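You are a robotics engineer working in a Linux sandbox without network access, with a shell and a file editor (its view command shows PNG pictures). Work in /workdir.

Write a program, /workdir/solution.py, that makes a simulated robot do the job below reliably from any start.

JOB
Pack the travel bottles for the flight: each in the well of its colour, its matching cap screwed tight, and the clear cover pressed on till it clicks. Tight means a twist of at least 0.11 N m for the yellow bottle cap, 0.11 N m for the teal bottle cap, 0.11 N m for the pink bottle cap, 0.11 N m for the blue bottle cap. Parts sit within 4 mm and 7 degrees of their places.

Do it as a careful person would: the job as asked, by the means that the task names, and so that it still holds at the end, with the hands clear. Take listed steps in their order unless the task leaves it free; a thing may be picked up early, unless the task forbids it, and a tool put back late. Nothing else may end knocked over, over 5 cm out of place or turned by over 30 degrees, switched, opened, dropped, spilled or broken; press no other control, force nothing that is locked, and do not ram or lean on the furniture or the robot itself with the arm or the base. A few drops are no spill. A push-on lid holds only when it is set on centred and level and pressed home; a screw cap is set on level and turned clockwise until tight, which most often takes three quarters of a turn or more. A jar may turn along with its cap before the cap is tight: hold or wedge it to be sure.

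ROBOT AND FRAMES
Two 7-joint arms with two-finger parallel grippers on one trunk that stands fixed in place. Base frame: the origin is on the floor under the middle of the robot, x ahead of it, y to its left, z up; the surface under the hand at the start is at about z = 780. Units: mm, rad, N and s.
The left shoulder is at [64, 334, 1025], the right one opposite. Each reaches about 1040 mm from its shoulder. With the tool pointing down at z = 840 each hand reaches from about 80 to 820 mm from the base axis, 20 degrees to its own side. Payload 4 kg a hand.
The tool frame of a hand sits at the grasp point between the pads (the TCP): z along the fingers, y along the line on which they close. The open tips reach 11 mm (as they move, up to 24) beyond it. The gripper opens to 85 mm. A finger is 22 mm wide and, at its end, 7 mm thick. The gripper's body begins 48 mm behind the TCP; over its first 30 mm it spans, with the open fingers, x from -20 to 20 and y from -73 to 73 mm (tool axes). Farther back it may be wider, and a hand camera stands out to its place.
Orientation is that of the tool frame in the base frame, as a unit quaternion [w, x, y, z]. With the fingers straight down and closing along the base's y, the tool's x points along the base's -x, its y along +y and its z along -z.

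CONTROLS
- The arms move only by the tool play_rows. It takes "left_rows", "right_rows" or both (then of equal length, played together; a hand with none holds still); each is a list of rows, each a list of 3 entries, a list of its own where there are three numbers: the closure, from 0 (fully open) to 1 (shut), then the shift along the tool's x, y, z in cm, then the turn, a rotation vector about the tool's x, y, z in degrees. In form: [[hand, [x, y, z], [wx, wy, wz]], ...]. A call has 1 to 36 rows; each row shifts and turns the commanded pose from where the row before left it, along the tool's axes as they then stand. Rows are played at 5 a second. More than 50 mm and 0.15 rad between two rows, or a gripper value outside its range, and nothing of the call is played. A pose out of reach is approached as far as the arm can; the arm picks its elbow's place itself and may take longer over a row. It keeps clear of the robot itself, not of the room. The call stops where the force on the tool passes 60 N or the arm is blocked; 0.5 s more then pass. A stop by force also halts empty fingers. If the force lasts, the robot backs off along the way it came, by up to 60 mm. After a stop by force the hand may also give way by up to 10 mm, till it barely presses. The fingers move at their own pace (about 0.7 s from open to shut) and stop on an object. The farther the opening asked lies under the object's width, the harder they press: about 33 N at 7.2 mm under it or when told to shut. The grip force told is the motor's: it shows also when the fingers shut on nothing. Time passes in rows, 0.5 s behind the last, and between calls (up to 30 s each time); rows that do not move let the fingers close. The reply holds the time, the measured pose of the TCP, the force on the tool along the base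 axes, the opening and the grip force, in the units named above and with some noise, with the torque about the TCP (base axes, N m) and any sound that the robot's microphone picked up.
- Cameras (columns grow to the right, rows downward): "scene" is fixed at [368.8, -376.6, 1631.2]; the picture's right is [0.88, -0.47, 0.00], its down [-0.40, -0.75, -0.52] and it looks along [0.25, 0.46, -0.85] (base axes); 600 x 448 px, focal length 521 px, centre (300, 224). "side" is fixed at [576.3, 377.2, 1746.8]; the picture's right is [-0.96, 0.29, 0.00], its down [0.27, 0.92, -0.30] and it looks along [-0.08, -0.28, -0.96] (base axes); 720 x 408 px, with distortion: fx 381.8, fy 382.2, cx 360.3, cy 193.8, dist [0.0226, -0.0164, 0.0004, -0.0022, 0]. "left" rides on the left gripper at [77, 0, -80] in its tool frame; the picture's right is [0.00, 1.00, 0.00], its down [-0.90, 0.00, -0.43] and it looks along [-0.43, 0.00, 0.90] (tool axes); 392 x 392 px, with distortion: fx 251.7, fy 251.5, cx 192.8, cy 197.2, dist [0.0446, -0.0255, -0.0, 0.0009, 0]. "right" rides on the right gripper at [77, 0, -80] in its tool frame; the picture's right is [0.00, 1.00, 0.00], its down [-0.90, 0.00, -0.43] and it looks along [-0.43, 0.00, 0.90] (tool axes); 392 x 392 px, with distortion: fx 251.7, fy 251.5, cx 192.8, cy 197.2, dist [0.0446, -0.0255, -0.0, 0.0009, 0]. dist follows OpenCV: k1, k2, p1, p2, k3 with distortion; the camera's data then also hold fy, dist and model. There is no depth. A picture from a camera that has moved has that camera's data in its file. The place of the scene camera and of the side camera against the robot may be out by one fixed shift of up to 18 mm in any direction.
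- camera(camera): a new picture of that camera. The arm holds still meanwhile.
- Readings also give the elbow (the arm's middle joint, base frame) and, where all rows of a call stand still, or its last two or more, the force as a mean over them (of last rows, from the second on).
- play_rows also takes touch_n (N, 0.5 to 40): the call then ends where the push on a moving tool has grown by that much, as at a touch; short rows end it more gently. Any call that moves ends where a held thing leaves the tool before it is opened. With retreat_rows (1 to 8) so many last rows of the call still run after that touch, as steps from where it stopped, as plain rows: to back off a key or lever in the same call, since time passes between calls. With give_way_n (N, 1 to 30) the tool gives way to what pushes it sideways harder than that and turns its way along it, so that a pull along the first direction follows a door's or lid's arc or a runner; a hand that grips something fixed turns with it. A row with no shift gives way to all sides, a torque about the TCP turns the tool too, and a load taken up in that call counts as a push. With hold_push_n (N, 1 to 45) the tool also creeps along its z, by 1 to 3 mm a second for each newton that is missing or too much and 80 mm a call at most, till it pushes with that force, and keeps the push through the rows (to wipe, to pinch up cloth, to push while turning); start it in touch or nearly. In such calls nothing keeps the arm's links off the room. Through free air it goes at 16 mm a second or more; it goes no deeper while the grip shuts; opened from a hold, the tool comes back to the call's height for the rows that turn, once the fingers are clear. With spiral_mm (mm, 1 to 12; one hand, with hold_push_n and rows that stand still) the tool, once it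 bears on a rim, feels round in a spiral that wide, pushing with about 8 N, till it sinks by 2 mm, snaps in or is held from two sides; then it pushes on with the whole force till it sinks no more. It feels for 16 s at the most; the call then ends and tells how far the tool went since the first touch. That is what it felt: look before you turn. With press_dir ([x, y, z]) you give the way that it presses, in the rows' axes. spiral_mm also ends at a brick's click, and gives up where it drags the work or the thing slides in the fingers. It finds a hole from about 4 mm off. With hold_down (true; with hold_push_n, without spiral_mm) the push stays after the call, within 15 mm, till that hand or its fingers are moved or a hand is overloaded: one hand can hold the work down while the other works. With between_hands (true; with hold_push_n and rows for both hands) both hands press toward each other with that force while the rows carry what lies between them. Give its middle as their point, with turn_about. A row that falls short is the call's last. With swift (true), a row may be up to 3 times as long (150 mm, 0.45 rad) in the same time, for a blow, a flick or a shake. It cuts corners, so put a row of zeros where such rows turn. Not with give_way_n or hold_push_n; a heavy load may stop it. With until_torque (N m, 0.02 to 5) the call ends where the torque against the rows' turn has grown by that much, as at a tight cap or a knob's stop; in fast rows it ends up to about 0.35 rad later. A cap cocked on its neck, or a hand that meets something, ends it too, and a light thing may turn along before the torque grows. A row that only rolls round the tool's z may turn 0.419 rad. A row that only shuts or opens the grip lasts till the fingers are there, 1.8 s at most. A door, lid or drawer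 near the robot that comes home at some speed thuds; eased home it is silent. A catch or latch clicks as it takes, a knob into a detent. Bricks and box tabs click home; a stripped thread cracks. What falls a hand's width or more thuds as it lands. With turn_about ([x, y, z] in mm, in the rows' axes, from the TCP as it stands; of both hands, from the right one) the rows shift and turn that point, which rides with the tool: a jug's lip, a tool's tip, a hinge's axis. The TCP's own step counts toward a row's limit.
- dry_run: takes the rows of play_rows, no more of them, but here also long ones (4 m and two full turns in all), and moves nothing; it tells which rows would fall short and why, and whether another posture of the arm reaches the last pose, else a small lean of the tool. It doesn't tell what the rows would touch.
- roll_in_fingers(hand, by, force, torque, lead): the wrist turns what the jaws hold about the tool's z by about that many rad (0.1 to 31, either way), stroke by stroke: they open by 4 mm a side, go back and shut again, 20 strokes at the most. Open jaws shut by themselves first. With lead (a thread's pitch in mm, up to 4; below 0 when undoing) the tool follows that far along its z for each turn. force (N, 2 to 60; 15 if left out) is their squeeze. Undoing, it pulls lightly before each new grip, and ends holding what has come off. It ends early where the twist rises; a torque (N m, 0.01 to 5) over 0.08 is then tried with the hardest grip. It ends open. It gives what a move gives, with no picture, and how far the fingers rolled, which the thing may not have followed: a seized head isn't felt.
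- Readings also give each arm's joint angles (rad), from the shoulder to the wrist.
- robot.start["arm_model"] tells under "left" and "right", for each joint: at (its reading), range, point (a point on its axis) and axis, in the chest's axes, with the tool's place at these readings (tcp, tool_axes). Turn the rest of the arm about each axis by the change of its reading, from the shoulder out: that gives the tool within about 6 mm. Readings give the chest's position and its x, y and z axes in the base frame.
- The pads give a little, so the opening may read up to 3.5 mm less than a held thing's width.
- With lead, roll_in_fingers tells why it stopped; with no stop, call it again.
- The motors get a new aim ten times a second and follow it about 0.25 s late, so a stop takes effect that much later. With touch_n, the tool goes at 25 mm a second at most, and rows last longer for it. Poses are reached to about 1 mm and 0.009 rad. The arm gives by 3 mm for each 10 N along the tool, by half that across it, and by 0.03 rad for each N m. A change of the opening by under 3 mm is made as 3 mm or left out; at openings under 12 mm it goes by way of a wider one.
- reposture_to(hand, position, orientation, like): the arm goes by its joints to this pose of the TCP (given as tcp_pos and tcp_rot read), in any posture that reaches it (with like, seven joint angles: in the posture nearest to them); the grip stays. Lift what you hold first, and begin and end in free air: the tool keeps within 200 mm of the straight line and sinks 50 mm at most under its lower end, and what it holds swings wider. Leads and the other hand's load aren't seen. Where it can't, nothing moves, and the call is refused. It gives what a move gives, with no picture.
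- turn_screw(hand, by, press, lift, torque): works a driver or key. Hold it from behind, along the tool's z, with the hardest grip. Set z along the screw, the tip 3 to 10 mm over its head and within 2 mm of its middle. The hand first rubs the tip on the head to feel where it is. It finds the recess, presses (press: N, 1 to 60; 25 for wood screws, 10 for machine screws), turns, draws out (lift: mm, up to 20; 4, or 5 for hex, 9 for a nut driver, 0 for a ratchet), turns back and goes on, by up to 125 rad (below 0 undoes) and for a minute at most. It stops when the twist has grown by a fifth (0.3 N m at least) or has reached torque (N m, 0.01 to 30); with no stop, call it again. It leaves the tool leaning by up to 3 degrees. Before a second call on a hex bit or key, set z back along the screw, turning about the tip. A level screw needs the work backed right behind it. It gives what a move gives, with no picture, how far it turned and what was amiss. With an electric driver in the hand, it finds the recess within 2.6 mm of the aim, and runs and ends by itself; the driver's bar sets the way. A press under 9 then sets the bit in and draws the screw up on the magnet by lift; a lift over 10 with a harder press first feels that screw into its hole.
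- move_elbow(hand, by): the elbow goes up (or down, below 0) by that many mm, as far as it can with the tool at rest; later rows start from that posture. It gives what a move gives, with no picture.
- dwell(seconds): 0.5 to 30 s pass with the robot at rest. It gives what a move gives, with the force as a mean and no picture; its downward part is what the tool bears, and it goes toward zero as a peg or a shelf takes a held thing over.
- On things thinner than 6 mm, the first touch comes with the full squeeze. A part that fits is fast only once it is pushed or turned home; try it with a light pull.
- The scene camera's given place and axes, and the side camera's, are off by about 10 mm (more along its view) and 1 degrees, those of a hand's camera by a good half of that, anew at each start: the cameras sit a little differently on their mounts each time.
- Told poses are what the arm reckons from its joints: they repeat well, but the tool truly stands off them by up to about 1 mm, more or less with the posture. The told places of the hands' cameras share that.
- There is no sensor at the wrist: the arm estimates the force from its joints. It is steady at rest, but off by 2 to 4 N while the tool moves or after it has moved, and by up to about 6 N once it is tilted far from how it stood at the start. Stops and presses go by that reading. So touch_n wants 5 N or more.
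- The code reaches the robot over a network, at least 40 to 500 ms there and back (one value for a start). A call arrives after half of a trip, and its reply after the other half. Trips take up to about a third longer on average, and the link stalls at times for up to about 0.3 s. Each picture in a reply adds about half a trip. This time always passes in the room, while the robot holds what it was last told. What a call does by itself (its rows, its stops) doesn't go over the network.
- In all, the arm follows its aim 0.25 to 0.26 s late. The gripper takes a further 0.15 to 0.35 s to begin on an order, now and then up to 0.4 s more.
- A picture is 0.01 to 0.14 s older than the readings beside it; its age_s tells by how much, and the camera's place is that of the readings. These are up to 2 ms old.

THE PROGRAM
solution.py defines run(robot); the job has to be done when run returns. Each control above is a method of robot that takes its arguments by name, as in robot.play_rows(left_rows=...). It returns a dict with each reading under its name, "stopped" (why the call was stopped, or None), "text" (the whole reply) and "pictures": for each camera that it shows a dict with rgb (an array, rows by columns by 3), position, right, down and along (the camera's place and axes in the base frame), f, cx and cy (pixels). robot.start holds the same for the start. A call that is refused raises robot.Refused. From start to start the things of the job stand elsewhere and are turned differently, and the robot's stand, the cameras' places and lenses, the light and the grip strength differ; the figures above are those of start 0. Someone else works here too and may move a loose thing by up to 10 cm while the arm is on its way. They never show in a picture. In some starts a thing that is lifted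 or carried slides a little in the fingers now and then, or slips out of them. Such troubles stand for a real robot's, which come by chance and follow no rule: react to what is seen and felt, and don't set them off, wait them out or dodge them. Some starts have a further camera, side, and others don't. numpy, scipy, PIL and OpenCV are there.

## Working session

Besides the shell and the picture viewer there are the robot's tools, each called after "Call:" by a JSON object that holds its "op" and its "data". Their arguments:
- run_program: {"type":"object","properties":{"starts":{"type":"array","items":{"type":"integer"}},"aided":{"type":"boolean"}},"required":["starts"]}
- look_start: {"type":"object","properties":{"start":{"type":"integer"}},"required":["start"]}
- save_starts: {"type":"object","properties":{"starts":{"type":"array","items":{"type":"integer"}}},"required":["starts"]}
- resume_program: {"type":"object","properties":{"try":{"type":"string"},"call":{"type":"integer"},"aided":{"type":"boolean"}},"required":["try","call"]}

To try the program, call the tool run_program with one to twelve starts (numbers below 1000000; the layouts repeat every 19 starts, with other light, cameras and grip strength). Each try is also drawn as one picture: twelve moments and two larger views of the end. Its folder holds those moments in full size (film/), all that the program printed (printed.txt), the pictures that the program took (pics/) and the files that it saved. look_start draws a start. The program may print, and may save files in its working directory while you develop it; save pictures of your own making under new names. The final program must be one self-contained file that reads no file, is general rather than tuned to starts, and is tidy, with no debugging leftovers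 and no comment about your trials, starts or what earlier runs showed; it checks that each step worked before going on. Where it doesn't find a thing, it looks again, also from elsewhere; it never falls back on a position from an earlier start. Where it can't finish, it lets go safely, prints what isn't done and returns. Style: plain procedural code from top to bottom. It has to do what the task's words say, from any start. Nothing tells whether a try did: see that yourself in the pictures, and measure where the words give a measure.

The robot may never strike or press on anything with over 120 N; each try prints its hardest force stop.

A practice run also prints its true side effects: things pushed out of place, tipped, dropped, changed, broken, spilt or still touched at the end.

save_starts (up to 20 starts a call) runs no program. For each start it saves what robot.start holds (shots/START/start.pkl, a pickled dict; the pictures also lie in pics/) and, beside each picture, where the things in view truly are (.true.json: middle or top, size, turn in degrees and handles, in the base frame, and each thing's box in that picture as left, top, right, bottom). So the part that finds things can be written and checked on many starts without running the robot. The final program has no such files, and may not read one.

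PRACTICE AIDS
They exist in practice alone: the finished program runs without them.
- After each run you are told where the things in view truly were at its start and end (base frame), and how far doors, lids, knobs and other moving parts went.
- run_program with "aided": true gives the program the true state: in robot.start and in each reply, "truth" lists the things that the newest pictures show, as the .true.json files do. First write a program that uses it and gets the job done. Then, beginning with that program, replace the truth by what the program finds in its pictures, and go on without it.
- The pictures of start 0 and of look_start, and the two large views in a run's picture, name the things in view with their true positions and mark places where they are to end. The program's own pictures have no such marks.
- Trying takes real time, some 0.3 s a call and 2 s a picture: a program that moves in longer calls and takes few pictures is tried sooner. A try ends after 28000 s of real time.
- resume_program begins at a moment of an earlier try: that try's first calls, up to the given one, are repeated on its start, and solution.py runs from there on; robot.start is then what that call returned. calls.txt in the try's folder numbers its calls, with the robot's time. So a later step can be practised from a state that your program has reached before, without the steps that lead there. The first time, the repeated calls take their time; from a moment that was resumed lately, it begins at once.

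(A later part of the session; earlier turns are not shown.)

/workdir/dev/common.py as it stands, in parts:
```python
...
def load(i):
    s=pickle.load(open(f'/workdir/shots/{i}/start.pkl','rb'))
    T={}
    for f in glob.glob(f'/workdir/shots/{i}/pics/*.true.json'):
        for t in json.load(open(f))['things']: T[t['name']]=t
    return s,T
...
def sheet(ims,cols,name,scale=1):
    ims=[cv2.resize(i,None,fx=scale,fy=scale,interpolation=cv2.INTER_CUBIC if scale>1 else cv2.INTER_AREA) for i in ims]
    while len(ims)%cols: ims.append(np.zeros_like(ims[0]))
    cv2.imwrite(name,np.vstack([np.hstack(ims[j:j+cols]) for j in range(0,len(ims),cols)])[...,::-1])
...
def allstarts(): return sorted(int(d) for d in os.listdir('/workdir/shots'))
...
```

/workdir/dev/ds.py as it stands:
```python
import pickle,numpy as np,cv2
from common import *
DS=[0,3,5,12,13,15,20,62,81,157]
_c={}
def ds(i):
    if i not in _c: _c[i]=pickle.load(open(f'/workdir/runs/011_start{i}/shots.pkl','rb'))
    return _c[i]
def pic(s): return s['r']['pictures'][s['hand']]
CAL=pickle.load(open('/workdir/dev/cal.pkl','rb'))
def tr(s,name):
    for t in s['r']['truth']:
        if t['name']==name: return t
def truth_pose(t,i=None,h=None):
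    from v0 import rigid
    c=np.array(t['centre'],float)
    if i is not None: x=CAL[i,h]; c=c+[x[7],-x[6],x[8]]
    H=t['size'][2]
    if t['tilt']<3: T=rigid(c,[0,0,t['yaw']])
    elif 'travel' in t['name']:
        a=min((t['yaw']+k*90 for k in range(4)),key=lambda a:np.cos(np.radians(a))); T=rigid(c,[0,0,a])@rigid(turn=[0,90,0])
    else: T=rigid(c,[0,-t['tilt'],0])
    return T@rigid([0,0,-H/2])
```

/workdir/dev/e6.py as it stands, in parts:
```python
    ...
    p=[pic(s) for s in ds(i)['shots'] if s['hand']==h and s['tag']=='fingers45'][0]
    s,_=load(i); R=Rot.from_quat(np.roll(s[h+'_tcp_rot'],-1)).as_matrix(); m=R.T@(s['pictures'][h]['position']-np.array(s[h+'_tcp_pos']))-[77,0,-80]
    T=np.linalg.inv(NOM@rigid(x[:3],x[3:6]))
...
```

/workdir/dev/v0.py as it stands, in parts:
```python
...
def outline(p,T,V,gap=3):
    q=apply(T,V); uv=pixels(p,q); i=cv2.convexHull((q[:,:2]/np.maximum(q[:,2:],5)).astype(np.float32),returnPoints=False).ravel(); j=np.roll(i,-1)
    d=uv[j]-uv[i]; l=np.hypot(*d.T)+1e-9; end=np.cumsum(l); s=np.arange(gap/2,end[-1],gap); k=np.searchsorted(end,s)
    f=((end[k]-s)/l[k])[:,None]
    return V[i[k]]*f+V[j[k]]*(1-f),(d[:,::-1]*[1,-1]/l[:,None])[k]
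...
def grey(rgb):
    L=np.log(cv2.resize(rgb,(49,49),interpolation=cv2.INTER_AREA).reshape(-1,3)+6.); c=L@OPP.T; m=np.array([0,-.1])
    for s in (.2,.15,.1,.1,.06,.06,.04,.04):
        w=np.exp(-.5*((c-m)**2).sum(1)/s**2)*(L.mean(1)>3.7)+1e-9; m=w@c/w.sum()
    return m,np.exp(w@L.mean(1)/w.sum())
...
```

View /workdir/dev/a.png

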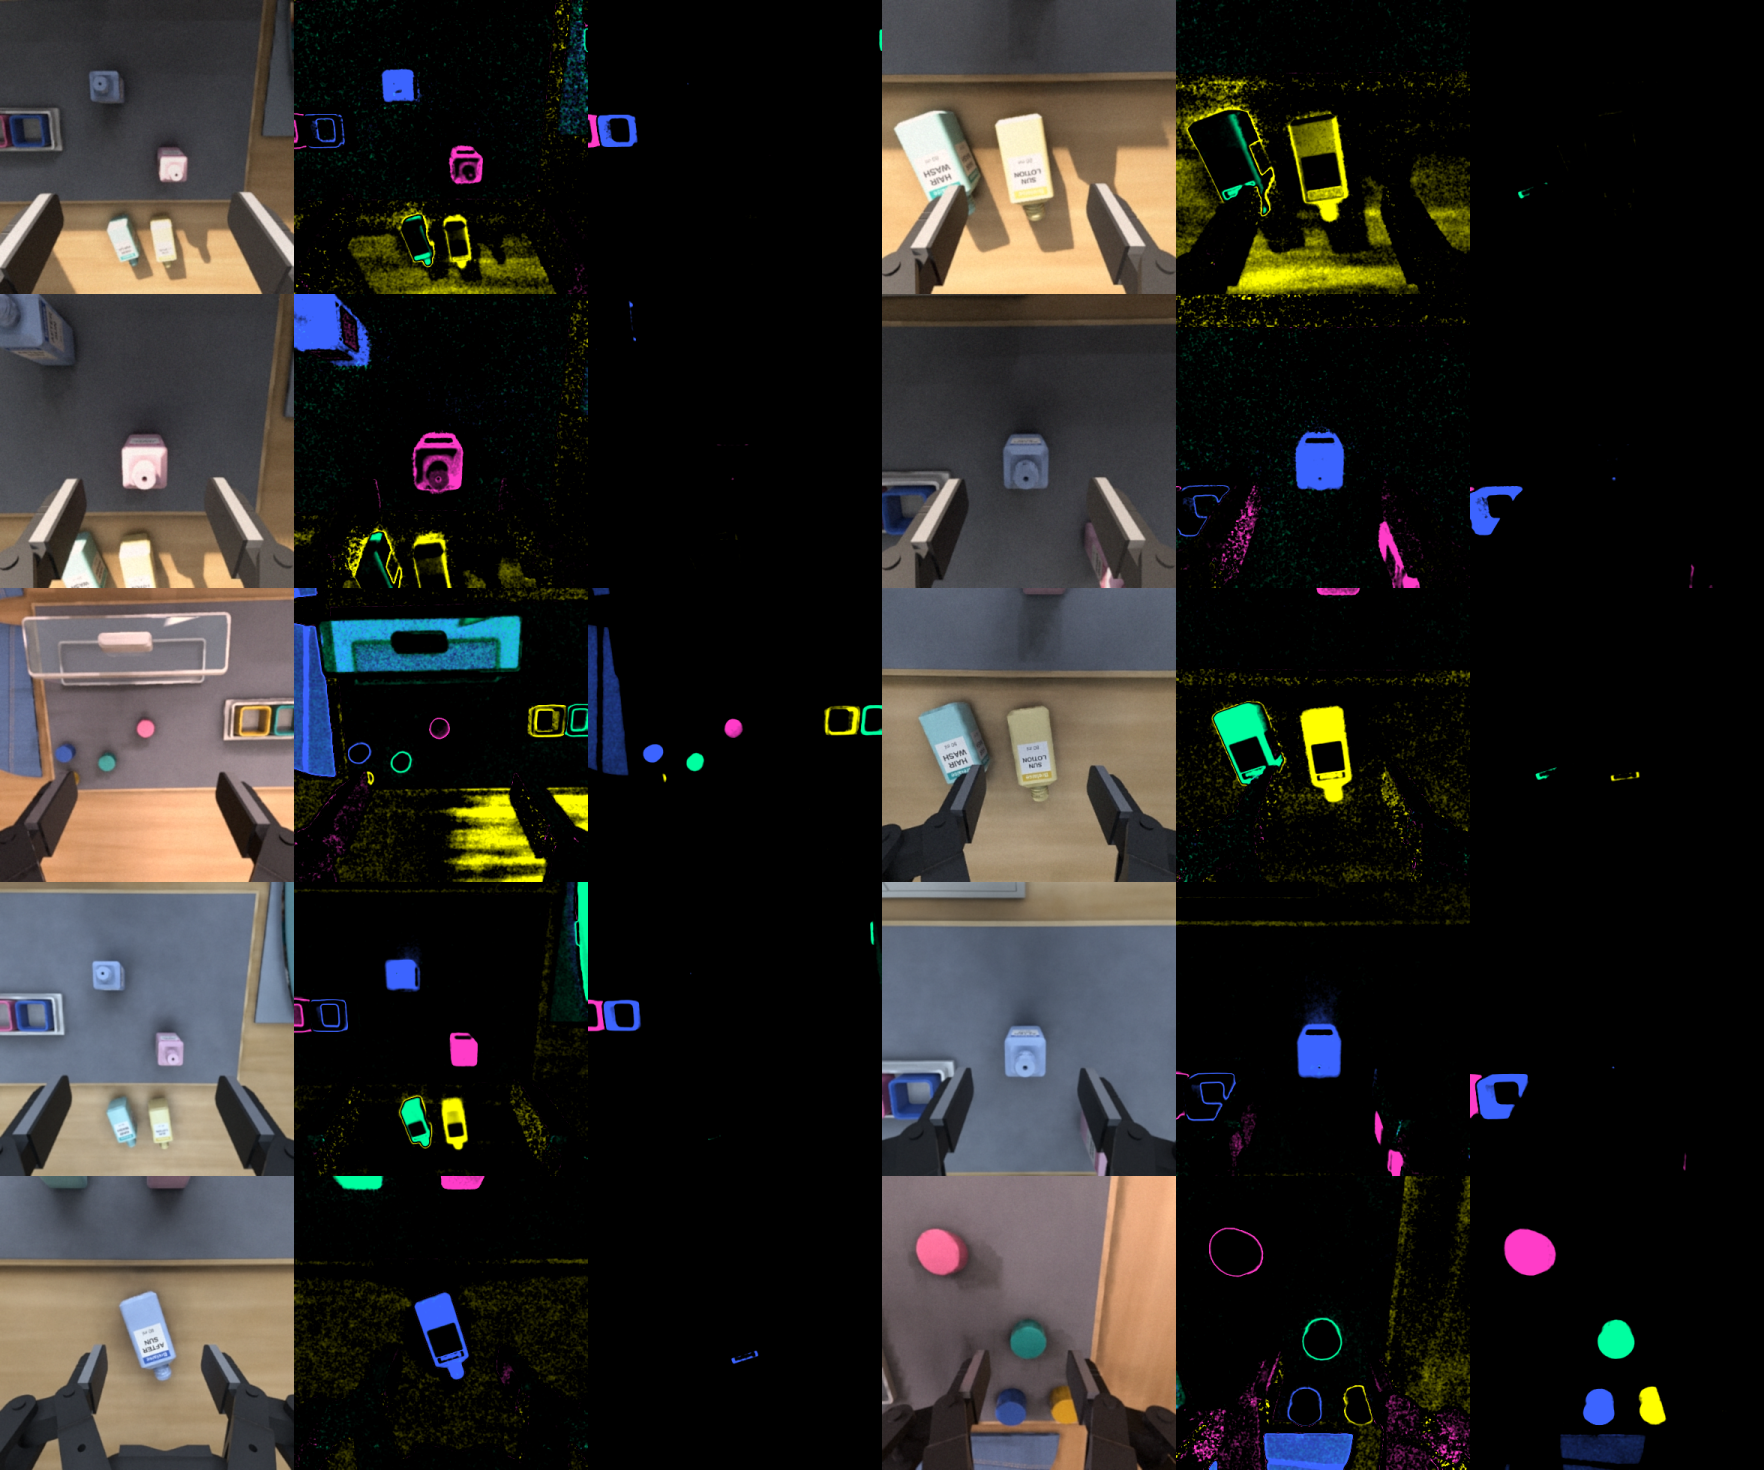

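```bash
cd /workdir/dev && cat > e11.py <<'E'
from ds import *; from v0 import *
np.set_printoptions(precision=3,suppress=True,linewidth=220)
# same table points in two exposures -> tone curve
for i,h in ((0,'left'),(81,'right'),(157,'left'),(5,'right')):
    S=[s for s in ds(i)['shots'] if s['hand']==h]; g=np.median([grey(pic(q)['rgb'])[0] for q in S],0); A=[]
    for s in S:
        im=cv2.resize(pic(s)['rgb'].astype(np.float32),(98,98),interpolation=cv2.INTER_AREA).reshape(-1,3); c=np.log(im+6)@OPP.T-g
        A.append(im[(c[:,1]>.2)&(c[:,1]<.6)&(c[:,0]>.05)&(c[:,0]<.3)])
    A=np.vstack(A); print(i,h)
    for lo in (60,90,120,150,180,200,210,220,230,240,245,250):
        m=(A[:,0]>lo)&(A[:,0]<lo+6)
        if m.sum()>20: r=np.median(A[m],0); print('  ',r.round(),np.median(np.log(A[m][:,:1]/A[m][:,1:]),0),end=';')
    print()
ims=[]
for i in allstarts():
    s,T=load(i); ims.append(cv2.putText(cv2.resize(s['pictures']['scene']['rgb'],(200,150),interpolation=cv2.INTER_AREA),str(i),(2,14),0,.5,(255,0,0),1))
sheet(ims,8,'a.png')
E
python e11.py
```

```text
0 left
   [62. 45. 35.] [0.328 0.576];   [93. 65. 46.] [0.347 0.709];   [123.  85.  59.] [0.369 0.748];   [153. 106.  73.] [0.37  0.744];   [183. 131.  91.] [0.335 0.697];   [203. 146. 104.] [0.329 0.667];   [213. 154. 110.] [0.328 0.662];   [223. 162. 118.] [0.32  0.635];   [233. 171. 127.] [0.313 0.605];   [243. 178. 133.] [0.311 0.6  ];   [248. 183. 137.] [0.308 0.594];   [254. 195. 146.] [0.264 0.555];
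81 right
   [63. 50. 35.] [0.23  0.591];   [93. 76. 55.] [0.21  0.523];   [123. 100.  74.] [0.206 0.506];   [153. 124.  90.] [0.206 0.529];   [183. 145. 103.] [0.229 0.575];   [204. 162. 113.] [0.229 0.593];   [213. 174. 122.] [0.202 0.559];   [223. 185. 131.] [0.186 0.527];   [233. 190. 134.] [0.2   0.551];   [243. 198. 139.] [0.205 0.558];   [248. 202. 141.] [0.207 0.564];   [254. 211. 149.] [0.184 0.532];
157 left
   [63. 51. 41.] [0.206 0.415];   [93. 75. 58.] [0.214 0.478];   [123.  96.  71.] [0.245 0.549];   [153. 120.  88.] [0.243 0.561];   [183. 149. 115.] [0.204 0.464];   [203. 167. 131.] [0.198 0.44 ];   [213. 175. 139.] [0.194 0.428];   [223. 184. 147.] [0.189 0.415];   [232. 194. 155.] [0.177 0.407];   [243. 203. 162.] [0.18  0.404];   [248. 206. 164.] [0.181 0.411];   [252. 211. 168.] [0.176 0.407];
5 right
   [63. 53. 43.] [0.171 0.376];   [93. 76. 56.] [0.211 0.513];   [123.  99.  75.] [0.22  0.497];   [153. 126.  97.] [0.195 0.451];   [183. 152. 118.] [0.188 0.437];   [202. 169. 133.] [0.184 0.422];   [213. 178. 142.] [0.179 0.407];   [222. 203. 158.] [0.086 0.341];   [234. 213. 159.] [0.091 0.383];   [244. 227. 180.] [0.069 0.302];   [249. 232. 180.] [0.07 0.33];   [251. 234. 181.] [0.068 0.329];
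```

View /workdir/dev/a.png

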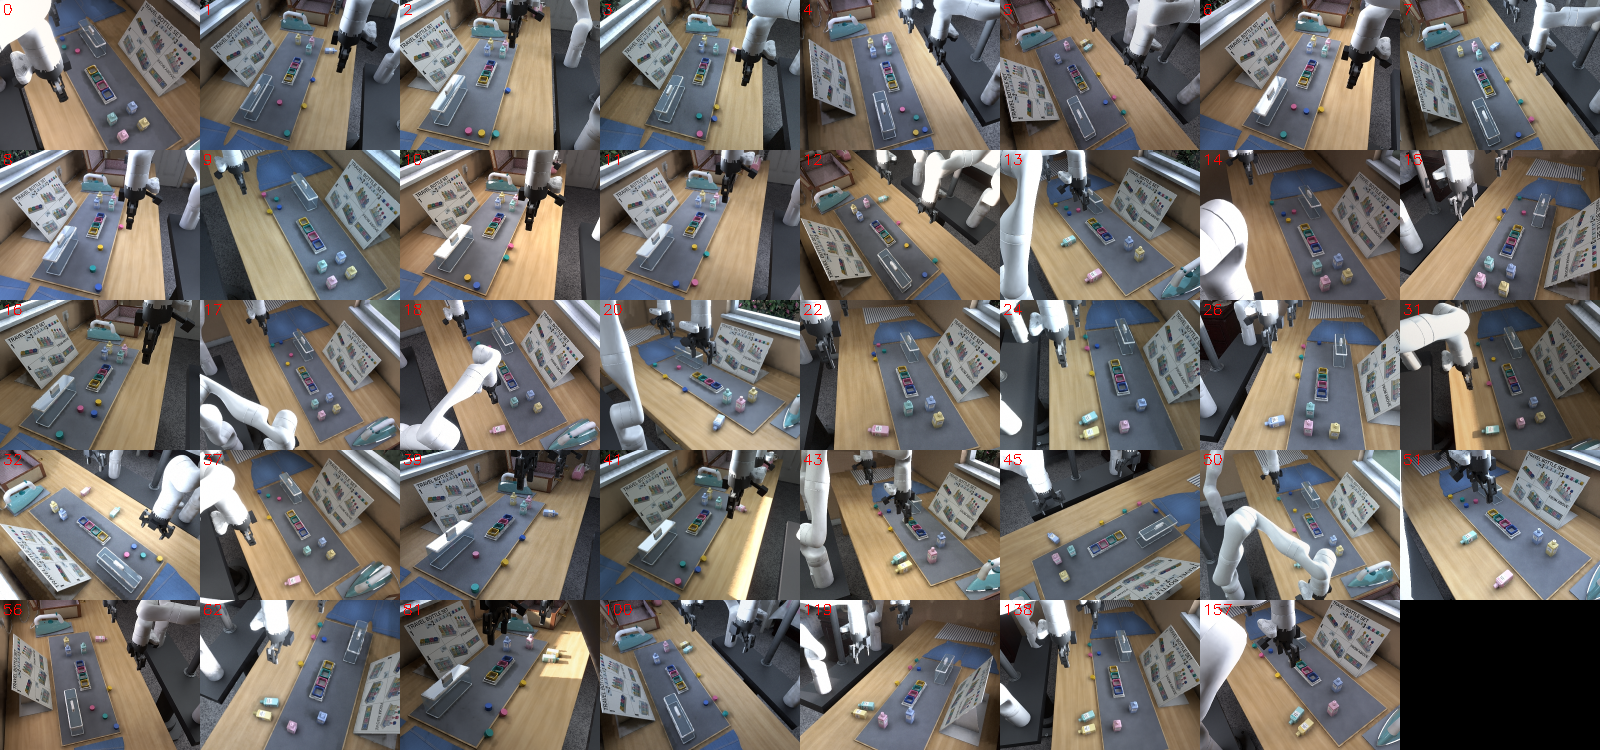

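```bash
mkdir -p /workdir/src && cd /workdir/src && cat > a_head.py <<'E'
"""Pack the travel bottles: bottles into their wells, caps screwed tight, cover clicked on.

Lengths are mm and angles degrees. A pose is a 4 x 4 matrix in the base frame; the frame of a
thing sits in the middle of its box, z up.
"""
from itertools import product

import cv2
import numpy as np
from numpy.linalg import inv, norm
from scipy.spatial.transform import Rotation


class Trouble(Exception):
    """A step did not work out."""


# ---------------------------------------------------------------- geometry

def rigid(shift=(0, 0, 0), turn=(0, 0, 0)):
    """Pose from a shift and a rotation vector."""
    pose = np.eye(4)
    pose[:3, :3] = cv2.Rodrigues(np.radians(np.array(turn, float)))[0]
    pose[:3, 3] = shift
    return pose


def posed(place, yaw=0, tip=0):
    """Pose of a thing that is turned by yaw and tipped toward its own x."""
    return rigid(place, (0, 0, yaw)) @ rigid(turn=(0, tip, 0))


def apply(pose, points):
    return np.asarray(points) @ pose[:3, :3].T + pose[:3, 3]


def raised(pose, by):
    return rigid((0, 0, by)) @ pose


def angle_between(a, b):
    return np.degrees(np.arccos(np.clip(np.dot(a, b) / (norm(a) * norm(b)), -1, 1)))


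def tilt(pose):
    return angle_between(pose[:3, 2], (0, 0, 1))


def heading(vector):
    return np.degrees(np.arctan2(vector[1], vector[0]))


def rings(*levels, x=0):
    """Corner points of rounded rectangles, each given as (length, width, radius, z)."""
    arc = np.radians(np.add.outer([0, 90, 180, 270], np.linspace(0, 90, 9))).ravel()
    side = np.repeat([[1, 1], [-1, 1], [-1, -1], [1, -1]], 9, axis=0)
    return np.vstack([np.c_[side[:, 0] * (length / 2 - radius) + radius * np.cos(arc) + x,
                            side[:, 1] * (width / 2 - radius) + radius * np.sin(arc),
                            np.full(len(arc), z)] for length, width, radius, z in levels])


def discs(diameter, *heights):
    return rings(*[(diameter, diameter, diameter / 2, z) for z in heights])


# ---------------------------------------------------------------- the things

WELLS = {'yellow': -84, 'teal': -28, 'pink': 28, 'blue': 84}    # along the caddy's x
SIZE = {'caddy': (244, 70, 32), 'cover': (240, 68, 127), 'bottle': (36, 36, 90), 'cap': (29, 29, 20)}
BOARD_THICKNESS = 9
BOTTLE_BODY = rings((30, 30, 2, -45), (36, 36, 4, -42), (36, 36, 4, 23), (24, 24, 4, 31))
BOTTLE_NECK = np.vstack([discs(17, 31, 42), discs(15.5, 45)])
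CAP_BODY = np.vstack([discs(29, -10, 9), discs(27.5, 10)])
CADDY_PLATE = rings((244, 70, 1, -16), (244, 70, 1, -8))
COVER_HANDLE = rings((60, 16, 6, 42), (60, 16, 6, 61), (55, 12, 4, 63.5))
SOLIDS = {'bottle': [BOTTLE_BODY, BOTTLE_NECK], 'cap': [CAP_BODY],
          'caddy': [rings((244, 70, 1, -16), (232, 58, 1, 16))],
          'cover': [rings((240, 68, 8, -63.5), (240, 68, 8, 41.5)), COVER_HANDLE]}

# Per colour: its hue in the opponent plane, the hue's relative spread, and the saturations over
# which a pixel comes to count as a pale bottle and as a vivid cap or well.
SHADES = {'yellow': (80, .11, (.05, .17), (.40, .80)), 'teal': (212, .40, (.03, .18), (.25, .60)),
          'pink': (-12, .40, (.01, .11), (.17, .36)), 'blue': (249, .17, (.11, .23), (.28, .55))}
OPPONENT = np.float32([[1, -1, 0], [1, 1, -2]] / np.sqrt([[2], [6]]))
FELT_TINT = np.float32([-.025, -.09])


def kind_of(name):
    return name.split()[-1]


def colour_of(name):
    return name.split()[0]


def outlines_of(name):
    """Convex parts whose outlines show a thing: (points, map, sign of the step from outside in)."""
    colour, kind = colour_of(name), kind_of(name)
    if kind == 'bottle':
        return [(BOTTLE_BODY, name, 1), (BOTTLE_NECK, name, 1)]
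    if kind == 'cap':
        return [(CAP_BODY, name, 1)]
    if kind == 'mouth':
        return [(discs(15, 45), 'light', 1), (discs(3.6, 45), 'light', -1)]
    if kind == 'cover':
        return [(rings((238, 66, 7, 36.5), (238, 66, 7, 41.5)), 'light', 1),
                (rings((240, 68, 7, -63.5), (240, 68, 7, -58.5)), 'light', 1), (COVER_HANDLE, 'light', 1)]
    return [(rings(level, x=x), colour + ' rim', sign) for colour, x in WELLS.items()
            for level, sign in (((48, 48, 7, 16), 1), ((38.4, 38.4, 4, 13.6), -1))]


def creases_of(name):
    """Edges within a thing's outline. They show or not, as the light falls, and only aid the fit."""
    return {'bottle': outlines_of('mouth'), 'cap': [(discs(28, 9.7), 'shade', 0)],
            'caddy': [(CADDY_PLATE, 'light', 1)]}.get(kind_of(name), [])


E
cat > b_vision.py <<'E'
# ---------------------------------------------------------------- pictures

def ramp(value, zero, one):
    return np.clip((value - zero) / (one - zero), 0, 1)


def colour_cast(pictures):
    """A camera's tint, taken from the commonest greyish colour that it sees: the felt."""
    small = np.vstack([cv2.resize(p['rgb'], (49, 49), interpolation=cv2.INTER_AREA) for p in pictures])
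    logs = np.log(small.reshape(-1, 3) + 6.)
    tints, felt = logs @ OPPONENT.T, FELT_TINT
    for spread in (.15, .1, .1, .06, .06, .04, .04):
        weight = np.exp(-.5 * ((tints - felt) ** 2).sum(1) / spread ** 2) * (logs.mean(1) > 3.7) + 1e-9
        felt = weight @ tints / weight.sum()
    return np.float32(felt - FELT_TINT)


def colour_maps(rgb, cast):
    """Maps in which each kind of outline shows as a step of about 1."""
    smooth = cv2.GaussianBlur(np.float32(rgb), (0, 0), .7)
    logs = np.log(smooth + 6) - cast @ OPPONENT
    tint = logs @ OPPONENT.T
    maps = {'light': 1.5 * logs.min(2), 'shade': 1.5 * logs.max(2), 'tint': tint}
    for colour, (hue, spread, pale, vivid) in SHADES.items():
        along, across = np.float32(rigid(turn=(0, 0, hue))[:2, :2].T)
        saturation = tint @ along
        match = ramp(abs(tint @ across) / (.012 + spread * abs(saturation)), 1.5, .6)
        maps[colour + ' cap'] = match * ramp(saturation, *vivid)
        maps[colour + ' rim'] = match * ramp(saturation, pale[1], vivid[1]) * smooth.max(2) / np.median(smooth)
        maps[colour] = match * ramp(saturation, *pale) * ramp(smooth.max(2), 25, 50) * ramp(smooth[..., 0], 255, 248)
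        maps[colour + ' bottle'] = maps[colour] * (1 - maps[colour + ' cap']) + .5 * maps['light']
    return maps


def camera_pose(picture):
    pose = rigid(picture['position'])
    pose[:3, :3] = Rotation.from_matrix(np.c_[picture['right'], picture['down'], picture['along']]).as_matrix()
    return pose


def pixels(view, pose, points):
    """Where the points of a thing at this pose show in a view."""
    seen = apply(view['from_base'] @ pose, points)
    flat = seen[..., :2] / np.maximum(seen[..., 2:], 5)
    r2 = np.minimum((flat ** 2).sum(-1, keepdims=True), 1.5)
    k1, k2, p1, p2 = view.get('dist', np.zeros(5))[:4]
    flat = flat * (1 + k1 * r2 + k2 * r2 ** 2 + 2 * (flat @ [p2, p1])[..., None]) + r2 * [p2, p1]
    return flat * [view['f'], view.get('fy', view['f'])] + [view['cx'], view['cy']]


def point_at(view, pixel, z):
    """The point at height z that shows at a pixel."""
    lens = np.array([[view['f'], 0, view['cx']], [0, view.get('fy', view['f']), view['cy']], [0, 0, 1]])
    flat = cv2.undistortPoints(np.float64([[pixel]]), lens, np.float64(view.get('dist', np.zeros(5))))
    eye = inv(view['from_base'])
    ray = eye[:3, :3] @ np.append(flat, 1)
    return eye[:3, 3] + ray * (z - eye[2, 3]) / min(ray[2], -.05)


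def sample(image, at):
    return cv2.remap(image, np.float32(at), None, cv2.INTER_LINEAR, borderMode=cv2.BORDER_REPLICATE)


def silhouette(view, pose, solids, grown=0):
    mask = np.zeros(view['rgb'].shape[:2], np.uint8)
    for solid in solids:
        cv2.fillConvexPoly(mask, cv2.convexHull(np.int32(pixels(view, pose, solid).round())), 1)
    return cv2.dilate(mask, None, iterations=grown)


def behind(view, things):
    """The view with the given things counted among what hides the sight."""
    masks = [silhouette(view, pose, SOLIDS[kind_of(name)], 3) for name, pose in things.items()]
    return dict(view, hidden=np.max(masks + [view['hidden']], axis=0))


def traces(view, pose, parts, gap=2.5):
    """Per part, samples along its outline: (points, pixels, outward normals, which are in sight)."""
    corners = [np.float32(pixels(view, pose, points)) for points, _, _ in parts]
    for (points, key, _), at in zip(parts, corners):
        seen = apply(view['from_base'] @ pose, points)
        first = cv2.convexHull(np.float32(seen[:, :2] / np.maximum(seen[:, 2:], 5)), returnPoints=False).ravel()
        second = np.roll(first, -1)
        side = at[second] - at[first]
        length = norm(side, axis=1) + 1e-6
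        ends = np.cumsum(length)
        stops = np.linspace(0, ends[-1], int(np.clip(ends[-1] / gap, 16, 200)), endpoint=False)
        k = np.searchsorted(ends, stops + 1e-3).clip(0, len(ends) - 1)
        share = ((ends[k] - stops) / length[k])[:, None]
        on = points[first[k]] * share + points[second[k]] * (1 - share)
        where = pixels(view, pose, on)
        visible = sample(view['hidden'], where[None])[0] == 0
        if np.ptp(points[:, 2]) == 0:
            visible &= inv(view['from_base'] @ pose)[2, 3] > points[0, 2]
        for (_, other_key, _), other in zip(parts, corners):
            if key == other_key and kind_of(key) == 'bottle' and other is not at:
                hull = cv2.convexHull(other)
                visible &= [cv2.pointPolygonTest(hull, tuple(pixel), True) < -1 for pixel in where]
        yield on, where, (side[:, ::-1] * [1, -1] / length[:, None])[k], visible


def likeness(view, name, pose, shifts=np.zeros((1, 2)), depth=1.5):
    """How much of a thing's outline shows (up to 1), for each shift of it in the picture."""
    parts, total, count = outlines_of(name), np.zeros(len(shifts)), 1e-6
    for (_, key, sign), (_, at, out, visible) in zip(parts, traces(view, pose, parts, 6)):
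        count += visible.sum() + .25 * sample(view['hidden'], at[None]).sum()
        if visible.any():
            at, out, image = at[visible] + shifts[:, None], depth * out[visible], view['maps'][key]
            total += np.tanh(4 * sign * (sample(image, at - out) - sample(image, at + out))).sum(1)
    return total / count


def edges_near(view, pose, parts, reach):
    """The nearest fitting edge across each outline sample: rows of point, normal, offset, weight."""
    found, steps = [np.zeros((0, 7))], np.arange(-2 * reach - 1, 2 * reach + 1.1, .5)
    middles = steps[2:-2]
    for (_, key, sign), (on, at, out, visible) in zip(parts, traces(view, pose, parts)):
        profile = sample(view['maps'][key], at[:, None] + steps[:, None] * out[:, None])
        fall = profile[:, :-4] - profile[:, 4:]
        fall = np.maximum(sign * fall, 0) if sign else abs(fall)
        best = (fall * np.exp(-.5 * (middles / reach) ** 2)).argmax(1)
        peak = fall ** 3 * (abs(middles - middles[best, None]) < 1.6) + 1e-12
        offset = (at * out).sum(1) + peak @ middles / peak.sum(1)
        found.append(np.c_[on, out, offset, ramp(fall[np.arange(len(at)), best], .05, .35)][visible])
    return np.vstack(found)


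def fit(views, name, poses_for, spread, reach=4, guide=None):
    """Fit a thing's edges. poses_for(x) gives its pose for each view; x is expected within spread."""
    parts, x, stiffness = outlines_of(name) + creases_of(name), np.zeros(len(spread)), np.float64(spread) ** -2
    for reach in np.geomspace(reach, 1.3, 7):
        edges = [edges_near(view, pose, parts, reach) for view, pose in zip(views, guide or poses_for(x))]

        def misses(x):
            return np.concatenate([(pixels(view, pose, e[:, :3]) * e[:, 3:5]).sum(1) - e[:, 5]
                                   for view, pose, e in zip(views, poses_for(x), edges)])

        miss, trust = misses(x), .5 * np.concatenate([e[:, 6] for e in edges])
        slope = np.array([(misses(x + nudge) - miss) / .01 for nudge in .01 * np.eye(len(x))])
        weight = trust / reach ** 2
        for _ in range(6):
            step = -np.linalg.solve(slope * weight @ slope.T + np.diag(stiffness), slope * weight @ miss + stiffness * x)
            weight = trust / (1 + ((miss + step @ slope) / (.4 * reach)) ** 2)
        x, guide = x + step, None
    return x


def refined(views, name, pose, spread, frame=None, reach=4):
    """The pose fitted to the views; spread bounds its shift and turn along the axes of frame."""
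    frame = rigid(pose[:3, 3]) if frame is None else frame
    local = inv(frame) @ pose

    def poses_for(x):
        return [frame @ rigid(x[:3], x[3:]) @ local] * len(views)

    return poses_for(fit(views, name, poses_for, spread, reach))[0]


def slid(view, name, pose, reach):
    """(likeness, pose) after the best level shift of a thing by up to reach."""
    distance = norm((view['from_base'] @ pose)[:3, 3])
    steps = np.arange(0, min(reach * view['f'] / distance, 60), 2.)
    shifts = np.array(list(product(np.r_[steps, -steps[1:]], repeat=2)))
    scores = likeness(view, name, pose, shifts, 2.5)
    middle = np.vstack([points for points, _, _ in outlines_of(name)]).mean(0)
    place = apply(pose, middle)
    target = point_at(view, pixels(view, pose, middle) + shifts[scores.argmax()], place[2])
    return scores.max(), rigid(target - place) @ pose


def spots(view, image, size, z, count):
    """Points at height z where an image has its strongest blobs of about this size."""
    sigma = .3 * size * view['f'] / (inv(view['from_base'])[2, 3] - z)
    blobs = (cv2.GaussianBlur(image, (0, 0), sigma) - cv2.GaussianBlur(image, (0, 0), 2.5 * sigma)) * (1 - view['hidden'])
    rows, columns = np.nonzero((blobs == cv2.dilate(blobs, np.ones((15, 15)))) & (blobs > .04))
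    return [point_at(view, (columns[k], rows[k]), z) for k in np.argsort(-blobs[rows, columns])[:count]]


def guesses(view, name, level):
    """Ways in which a thing may rest where the view shows its colour: (pose, reach of the search)."""
    kind, maps = kind_of(name), view['maps']
    if kind == 'caddy':
        return [(posed(at, yaw) @ rigid((-WELLS['pink'], 0, -16)), 24)
                for at in spots(view, maps['pink rim'], 60, level + 32, 3) for yaw in range(0, 360, 4)]
    if kind == 'cover':
        return [(posed(at, yaw) @ rigid((0, 0, -55)), 22)
                for at in spots(view, maps['light'], 30, level + 118, 5) for yaw in range(0, 180, 3)]
    level -= BOARD_THICKNESS / 2
    if kind == 'cap':
        ways = [(0, 0)] + list(product(range(0, 360, 45), (25, 90)))
        return [(posed(at, *way), 8) for at in spots(view, maps[name], 30, level + 12, 3) for way in ways]
    pale = maps[colour_of(name)] * (1 - maps[colour_of(name) + ' cap'])
    return ([(posed(at, yaw), 25) for at in spots(view, pale, 40, level + 50, 4) for yaw in range(0, 90, 15)]
            + [(posed(at, yaw, 90), 40) for at in spots(view, pale, 40, level + 18, 4) for yaw in range(0, 360, 12)])


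FREEDOM = {'caddy': (20, 20, 3, .01, .01, 5), 'cover': (20, 20, 3, .5, .5, 5),
           'bottle': (20, 20, 4, 1, 1, 15), 'cap': (20, 20, 4, 8, 8, 8)}


def best_pose(view, name, candidates):
    """(likeness, pose) of the best of several guesses, each slid and the best few fitted."""
    results = [(0, None)]
    ranked = sorted((slid(view, name, *guess) for guess in candidates), key=lambda result: -result[0])
    for score, pose in ranked[:3]:
        if score > .3:
            pose = refined([view], name, pose, FREEDOM[kind_of(name)])
            score = likeness(view, name, pose)[0]
            if kind_of(name) in ('bottle', 'cap'):
                inside = silhouette(view, pose, SOLIDS[kind_of(name)]) > view['hidden']
                fill = {colour: view['maps'][colour][inside].sum() / (inside.sum() + 1) for colour in WELLS}
                vivid = view['maps'][colour_of(name) + ' cap'][inside].sum() / (inside.sum() + 1)
                own = fill.pop(colour_of(name))
                score *= ramp(vivid, .2, .5) if kind_of(name) == 'cap' else ramp(own - vivid - max(fill.values()), 0, .1)
            results.append((score, pose))
    return max(results, key=lambda result: result[0])


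E
cd ../dev && cat > ev.py <<'E'
from ds import *
import sys,time
for f in ('a_head','b_vision'): exec(open(f'/workdir/src/{f}.py').read())
np.set_printoptions(precision=1,suppress=True,linewidth=220)
NOM=np.eye(4); a=np.radians(25.48); NOM[:3,:3]=np.array([[0,1,0],[-np.cos(a),0,-np.sin(a)],[-np.sin(a),0,np.cos(a)]]).T; NOM[:3,3]=[77,0,-80]
def fingers(w,back=-11):
    return [np.array(list(product(xs,(s*(w/2+y0),s*(w/2+y1)),zs))) for s in(-1,1) for xs,y0,y1,zs in(((back,11),0,12,(-18,22-w*w/650)),((back,14),0,40,(-50,-16)))]
def mk(i,s,w):
    h=s['hand']; p=pic(s); x=CAL[i,h]
    cast=colour_cast([pic(q) for q in ds(i)['shots'] if q['hand']==h][:1])
    v=dict(p,from_base=inv(camera_pose(p)@rigid(x[:3],x[3:6])),maps=colour_maps(p['rgb'],cast))
    m=silhouette(v,camera_pose(p)@inv(NOM),fingers(w),3); m[:3]=m[-3:]=m[:,:3]=m[:,-3:]=1; v['hidden']=m
    return v
def short(n): w=n.split(); return w[-1] if w[-1] in('caddy','cover') else w[0]+' '+w[-1]
def err(name,T,T0):
    k=kind_of(name); ya=(heading((inv(T0)@T)[:3,0])+45)%90-45
    return np.r_[T[:3,3]-T0[:3,3],angle_between(T[:3,2],T0[:3,2]),0 if k=='cap' else ya]
def over(v,name,T,s=2,im=None):
    if im is None: im=cv2.resize(v['rgb'],None,fx=s,fy=s,interpolation=cv2.INTER_CUBIC)
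    for on,at,out,vis in traces(v,T,outlines_of(name)+creases_of(name),2):
        for u in at[vis]: cv2.circle(im,tuple(((u+.5)*s-.5).round().astype(int).tolist()),0 if s<3 else 1,(255,0,0),-1)
    return im
def tp(t,i,h): return truth_pose(t,i,h)@rigid((0,0,t['size'][2]/2))
E
cat > e12.py <<'E'
from ev import *
ims=[]
for i in DS:
    o=[]
    for s in ds(i)['shots']:
        if s['tag'] in ('survey','caddy') or s['tag'].startswith('fin'): continue
        n=short(s['tag']); t=tr(s,s['tag'])
        if t is None: continue
        v=mk(i,s,{'bottle':65,'cap':50,'cover':85}[kind_of(n)]); T0=tp(t,i,s['hand']); t0=time.time()
        sc,T=best_pose(v,n,guesses(v,n,789+CAL[i,s['hand']][8]))
        o.append(f"{n[0]}{kind_of(n)[:3]}{t['tilt']} {sc:.2f} "+(' '.join('%.1f'%e for e in err(n,T,T0)) if T is not None else 'NONE'))
    print(i,' | '.join(o),round(time.time()-t0,1))
E
time python e12.py
```

```text
0 ybot0 1.00 -0.0 0.3 1.5 0.3 0.1 | tbot0 1.00 1.1 0.4 5.1 0.2 0.1 | pbot0 1.00 -0.3 -0.1 0.9 0.3 -0.0 | bbot0 1.00 1.5 0.6 5.4 0.4 -0.2 | ycap0 0.99 -0.5 1.0 1.0 5.9 0.0 | tcap0 1.00 -0.9 0.4 2.2 4.8 0.0 | pcap0 0.99 0.0 -1.4 4.0 3.5 0.0 | bcap0 1.00 -0.3 -1.4 3.4 4.0 0.0 | ccov0 0.77 0.5 -2.0 3.5 0.5 -0.1 | ccov0 0.24 98.7 -77.9 -1.4 0.4 -0.4 0.9
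3 ybot0 1.00 0.1 0.3 0.6 0.4 -0.2 | tbot0 1.00 1.1 0.5 4.6 0.3 0.1 | pbot90 0.91 -1.1 1.0 0.4 0.2 0.1 | bbot0 1.00 1.3 0.3 4.3 0.1 -0.1 | ycap26 1.00 -0.7 0.3 -0.5 1.8 0.0 | tcap0 1.00 -0.1 -0.6 2.4 4.3 0.0 | pcap0 1.00 -0.2 -0.5 1.9 2.5 0.0 | bcap22 0.93 -0.7 0.0 -2.9 2.7 0.0 | ccov0 0.70 2.2 1.4 5.6 1.0 0.2 | ccov0 0.64 -0.7 0.0 -2.0 0.5 0.1 1.0
5 ybot90 0.86 0.3 -0.3 2.2 0.3 -0.1 | tbot90 0.95 -0.9 0.5 -2.6 0.3 -0.5 | pbot0 1.00 -0.2 -0.8 0.1 0.4 0.1 | bbot0 1.00 1.1 -0.8 4.0 0.2 0.4 | ycap24 1.00 0.4 -0.2 0.1 2.5 0.0 | tcap29 0.98 -0.1 0.5 -2.2 2.3 0.0 | pcap23 1.00 1.0 0.1 1.4 11.2 0.0 | bcap0 1.00 0.5 -1.1 2.0 3.3 0.0 | ccov0 0.79 1.3 1.4 4.0 0.8 0.1 | ccov0 0.81 -0.5 1.9 0.1 0.1 0.1 1.0
12 ybot0 1.00 0.2 -0.2 0.1 0.3 0.1 | tbot90 0.92 0.6 0.2 -0.5 0.4 0.0 | pbot0 1.00 0.1 -0.4 -0.2 0.2 0.2 | bbot0 1.00 2.0 -0.5 5.2 0.2 0.3 | ycap0 0.99 -0.6 1.4 -0.2 7.1 0.0 | tcap23 0.99 0.3 0.3 0.1 16.6 0.0 | pcap23 1.00 -1.0 0.6 0.2 1.2 0.0 | bcap0 1.00 -0.4 -0.8 3.3 4.4 0.0 | ccov0 0.85 1.1 1.5 4.4 0.9 -0.1 | ccov0 0.79 -0.3 2.0 1.2 0.2 0.0 0.9
13 ybot0 1.00 0.3 0.5 0.8 0.1 0.4 | tbot90 0.95 -0.6 -1.2 -2.4 0.3 0.0 | pbot90 0.95 -0.1 -0.1 -2.5 0.6 0.0 | bbot0 1.00 1.6 0.3 3.7 0.3 0.4 | ycap0 1.00 -0.0 0.8 0.5 5.3 0.0 | tcap0 1.00 -0.6 -0.1 2.1 3.0 0.0 | pcap0 1.00 -0.3 -0.6 3.1 2.8 0.0 | bcap0 1.00 -0.5 -0.3 2.3 2.8 0.0 | ccov0 0.81 0.7 -1.5 1.8 0.6 -0.0 | ccov0 0.52 -0.8 -79.7 2.3 0.1 0.1 0.8
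15 ybot0 1.00 -0.1 0.0 0.9 0.4 0.1 | tbot0 1.00 1.1 -0.3 4.5 0.2 -0.4 | pbot0 1.00 0.0 -0.2 1.4 0.4 -0.2 | bbot0 1.00 1.2 -0.5 4.5 0.5 -0.4 | ycap23 1.00 0.6 -0.1 2.5 1.5 0.0 | tcap0 1.00 0.1 0.7 -0.1 2.8 0.0 | pcap0 1.00 -0.2 -0.4 3.0 2.9 0.0 | bcap25 1.00 -0.7 0.3 -3.1 1.2 0.0 | ccov0 0.78 1.0 2.0 2.3 0.7 0.0 | ccov0 0.81 0.1 2.6 1.3 0.0 0.0 0.8
20 ybot0 1.00 0.2 0.5 1.3 0.2 -0.1 | tbot0 1.00 1.3 0.5 5.8 0.2 0.1 | pbot0 1.00 0.2 0.1 1.7 0.3 0.2 | bbot90 0.98 -1.8 0.1 -4.7 0.3 0.1 | ycap27 1.00 -0.4 -0.0 0.9 0.9 0.0 | tcap0 1.00 -0.1 -0.8 3.2 3.3 0.0 | pcap0 1.00 -0.6 -0.7 3.4 2.7 0.0 | bcap0 0.95 2.2 -1.2 -1.5 9.5 0.0 | ccov0 0.84 0.6 1.6 2.3 0.7 -0.1 | ccov0 0.82 -0.5 2.7 1.4 0.2 -0.1 0.9
62 ybot90 0.87 0.6 0.4 3.7 0.1 -0.0 | tbot90 0.93 -1.1 0.5 -1.0 0.2 0.1 | pbot0 1.00 0.4 -0.4 1.3 0.2 -0.1 | bbot0 1.00 2.2 0.3 6.4 0.4 -0.2 | ycap24 1.00 1.2 0.7 0.8 0.9 0.0 | tcap29 0.99 1.1 0.5 -1.9 2.5 0.0 | pcap23 1.00 1.1 0.8 0.6 2.2 0.0 | bcap0 1.00 0.6 -1.3 2.3 3.4 0.0 | ccov0 0.70 1.6 2.4 3.2 0.9 -0.7 | ccov0 0.81 0.0 1.7 -1.6 0.3 -0.6 1.0
81 ybot90 0.85 0.9 -0.4 3.5 1.0 -0.0 | tbot90 0.92 -0.2 0.4 -3.4 0.3 0.2 | pbot0 0.95 1.7 -0.8 7.0 0.0 -0.6 | bbot0 1.00 1.8 -0.3 5.2 0.4 -0.1 | ycap24 1.00 0.3 -0.6 1.1 3.4 0.0 | tcap29 1.00 -0.7 -0.7 -3.2 0.7 0.0 | pcap23 1.00 -0.5 0.0 -0.7 1.3 0.0 | bcap0 1.00 -0.5 -0.1 2.0 3.5 0.0 | ccov0 0.80 1.5 1.4 4.8 1.0 0.5 | ccov0 0.75 -0.1 1.7 0.5 0.1 0.1 0.9
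157 ybot90 0.88 0.8 -0.0 4.5 0.4 -0.0 | tbot90 0.94 -1.2 0.6 -2.1 0.0 -0.3 | pbot0 1.00 -0.2 -0.5 0.6 0.2 0.2 | bbot0 1.00 1.8 -0.3 5.0 0.5 0.3 | ycap24 1.00 -0.1 -0.1 -1.1 3.2 0.0 | tcap29 0.99 -0.7 -0.3 -4.0 2.6 0.0 | pcap23 1.00 -0.5 0.2 -1.9 4.8 0.0 | bcap0 1.00 0.2 -0.1 2.1 3.7 0.0 | ccov0 0.80 0.9 -2.1 2.8 0.4 0.1 | ccov0 0.48 -0.6 -85.0 2.5 0.2 -0.0 0.8
real	0m37.739s
user	0m37.802s
sys	0m0.481s
```

```bash
cd /workdir/dev && cat > e13.py <<'E'
from ev import *
ims=[]
for i,tag in ((62,'blue travel bottle'),(20,'teal travel bottle'),(13,'yellow travel bottle'),(157,'yellow travel bottle'),(20,'blue travel bottle'),(12,'teal bottle cap'),(5,'pink bottle cap'),(13,'pink bottle cap'),(12,'yellow bottle cap'),(20,'blue bottle cap')):
    s=[s for s in ds(i)['shots'] if s['tag']==tag][0]; n=short(tag); v=mk(i,s,60); T0=tp(tr(s,tag),i,s['hand'])
    sc,T=best_pose(v,n,guesses(v,n,789+CAL[i,s['hand']][8]))
    k=6 if 'cap' in n else 4 if tilt(T)<30 else 3
    c=(pixels(v,T,np.zeros(3))*k).astype(int); im=np.pad(over(v,n,T,k),((200,200),(200,200),(0,0))); ims.append(im[c[1]+10:c[1]+390,c[0]+30:c[0]+370])
sheet(ims,5,'a.png')
E
python e13.py
```

```text
(no output)
```

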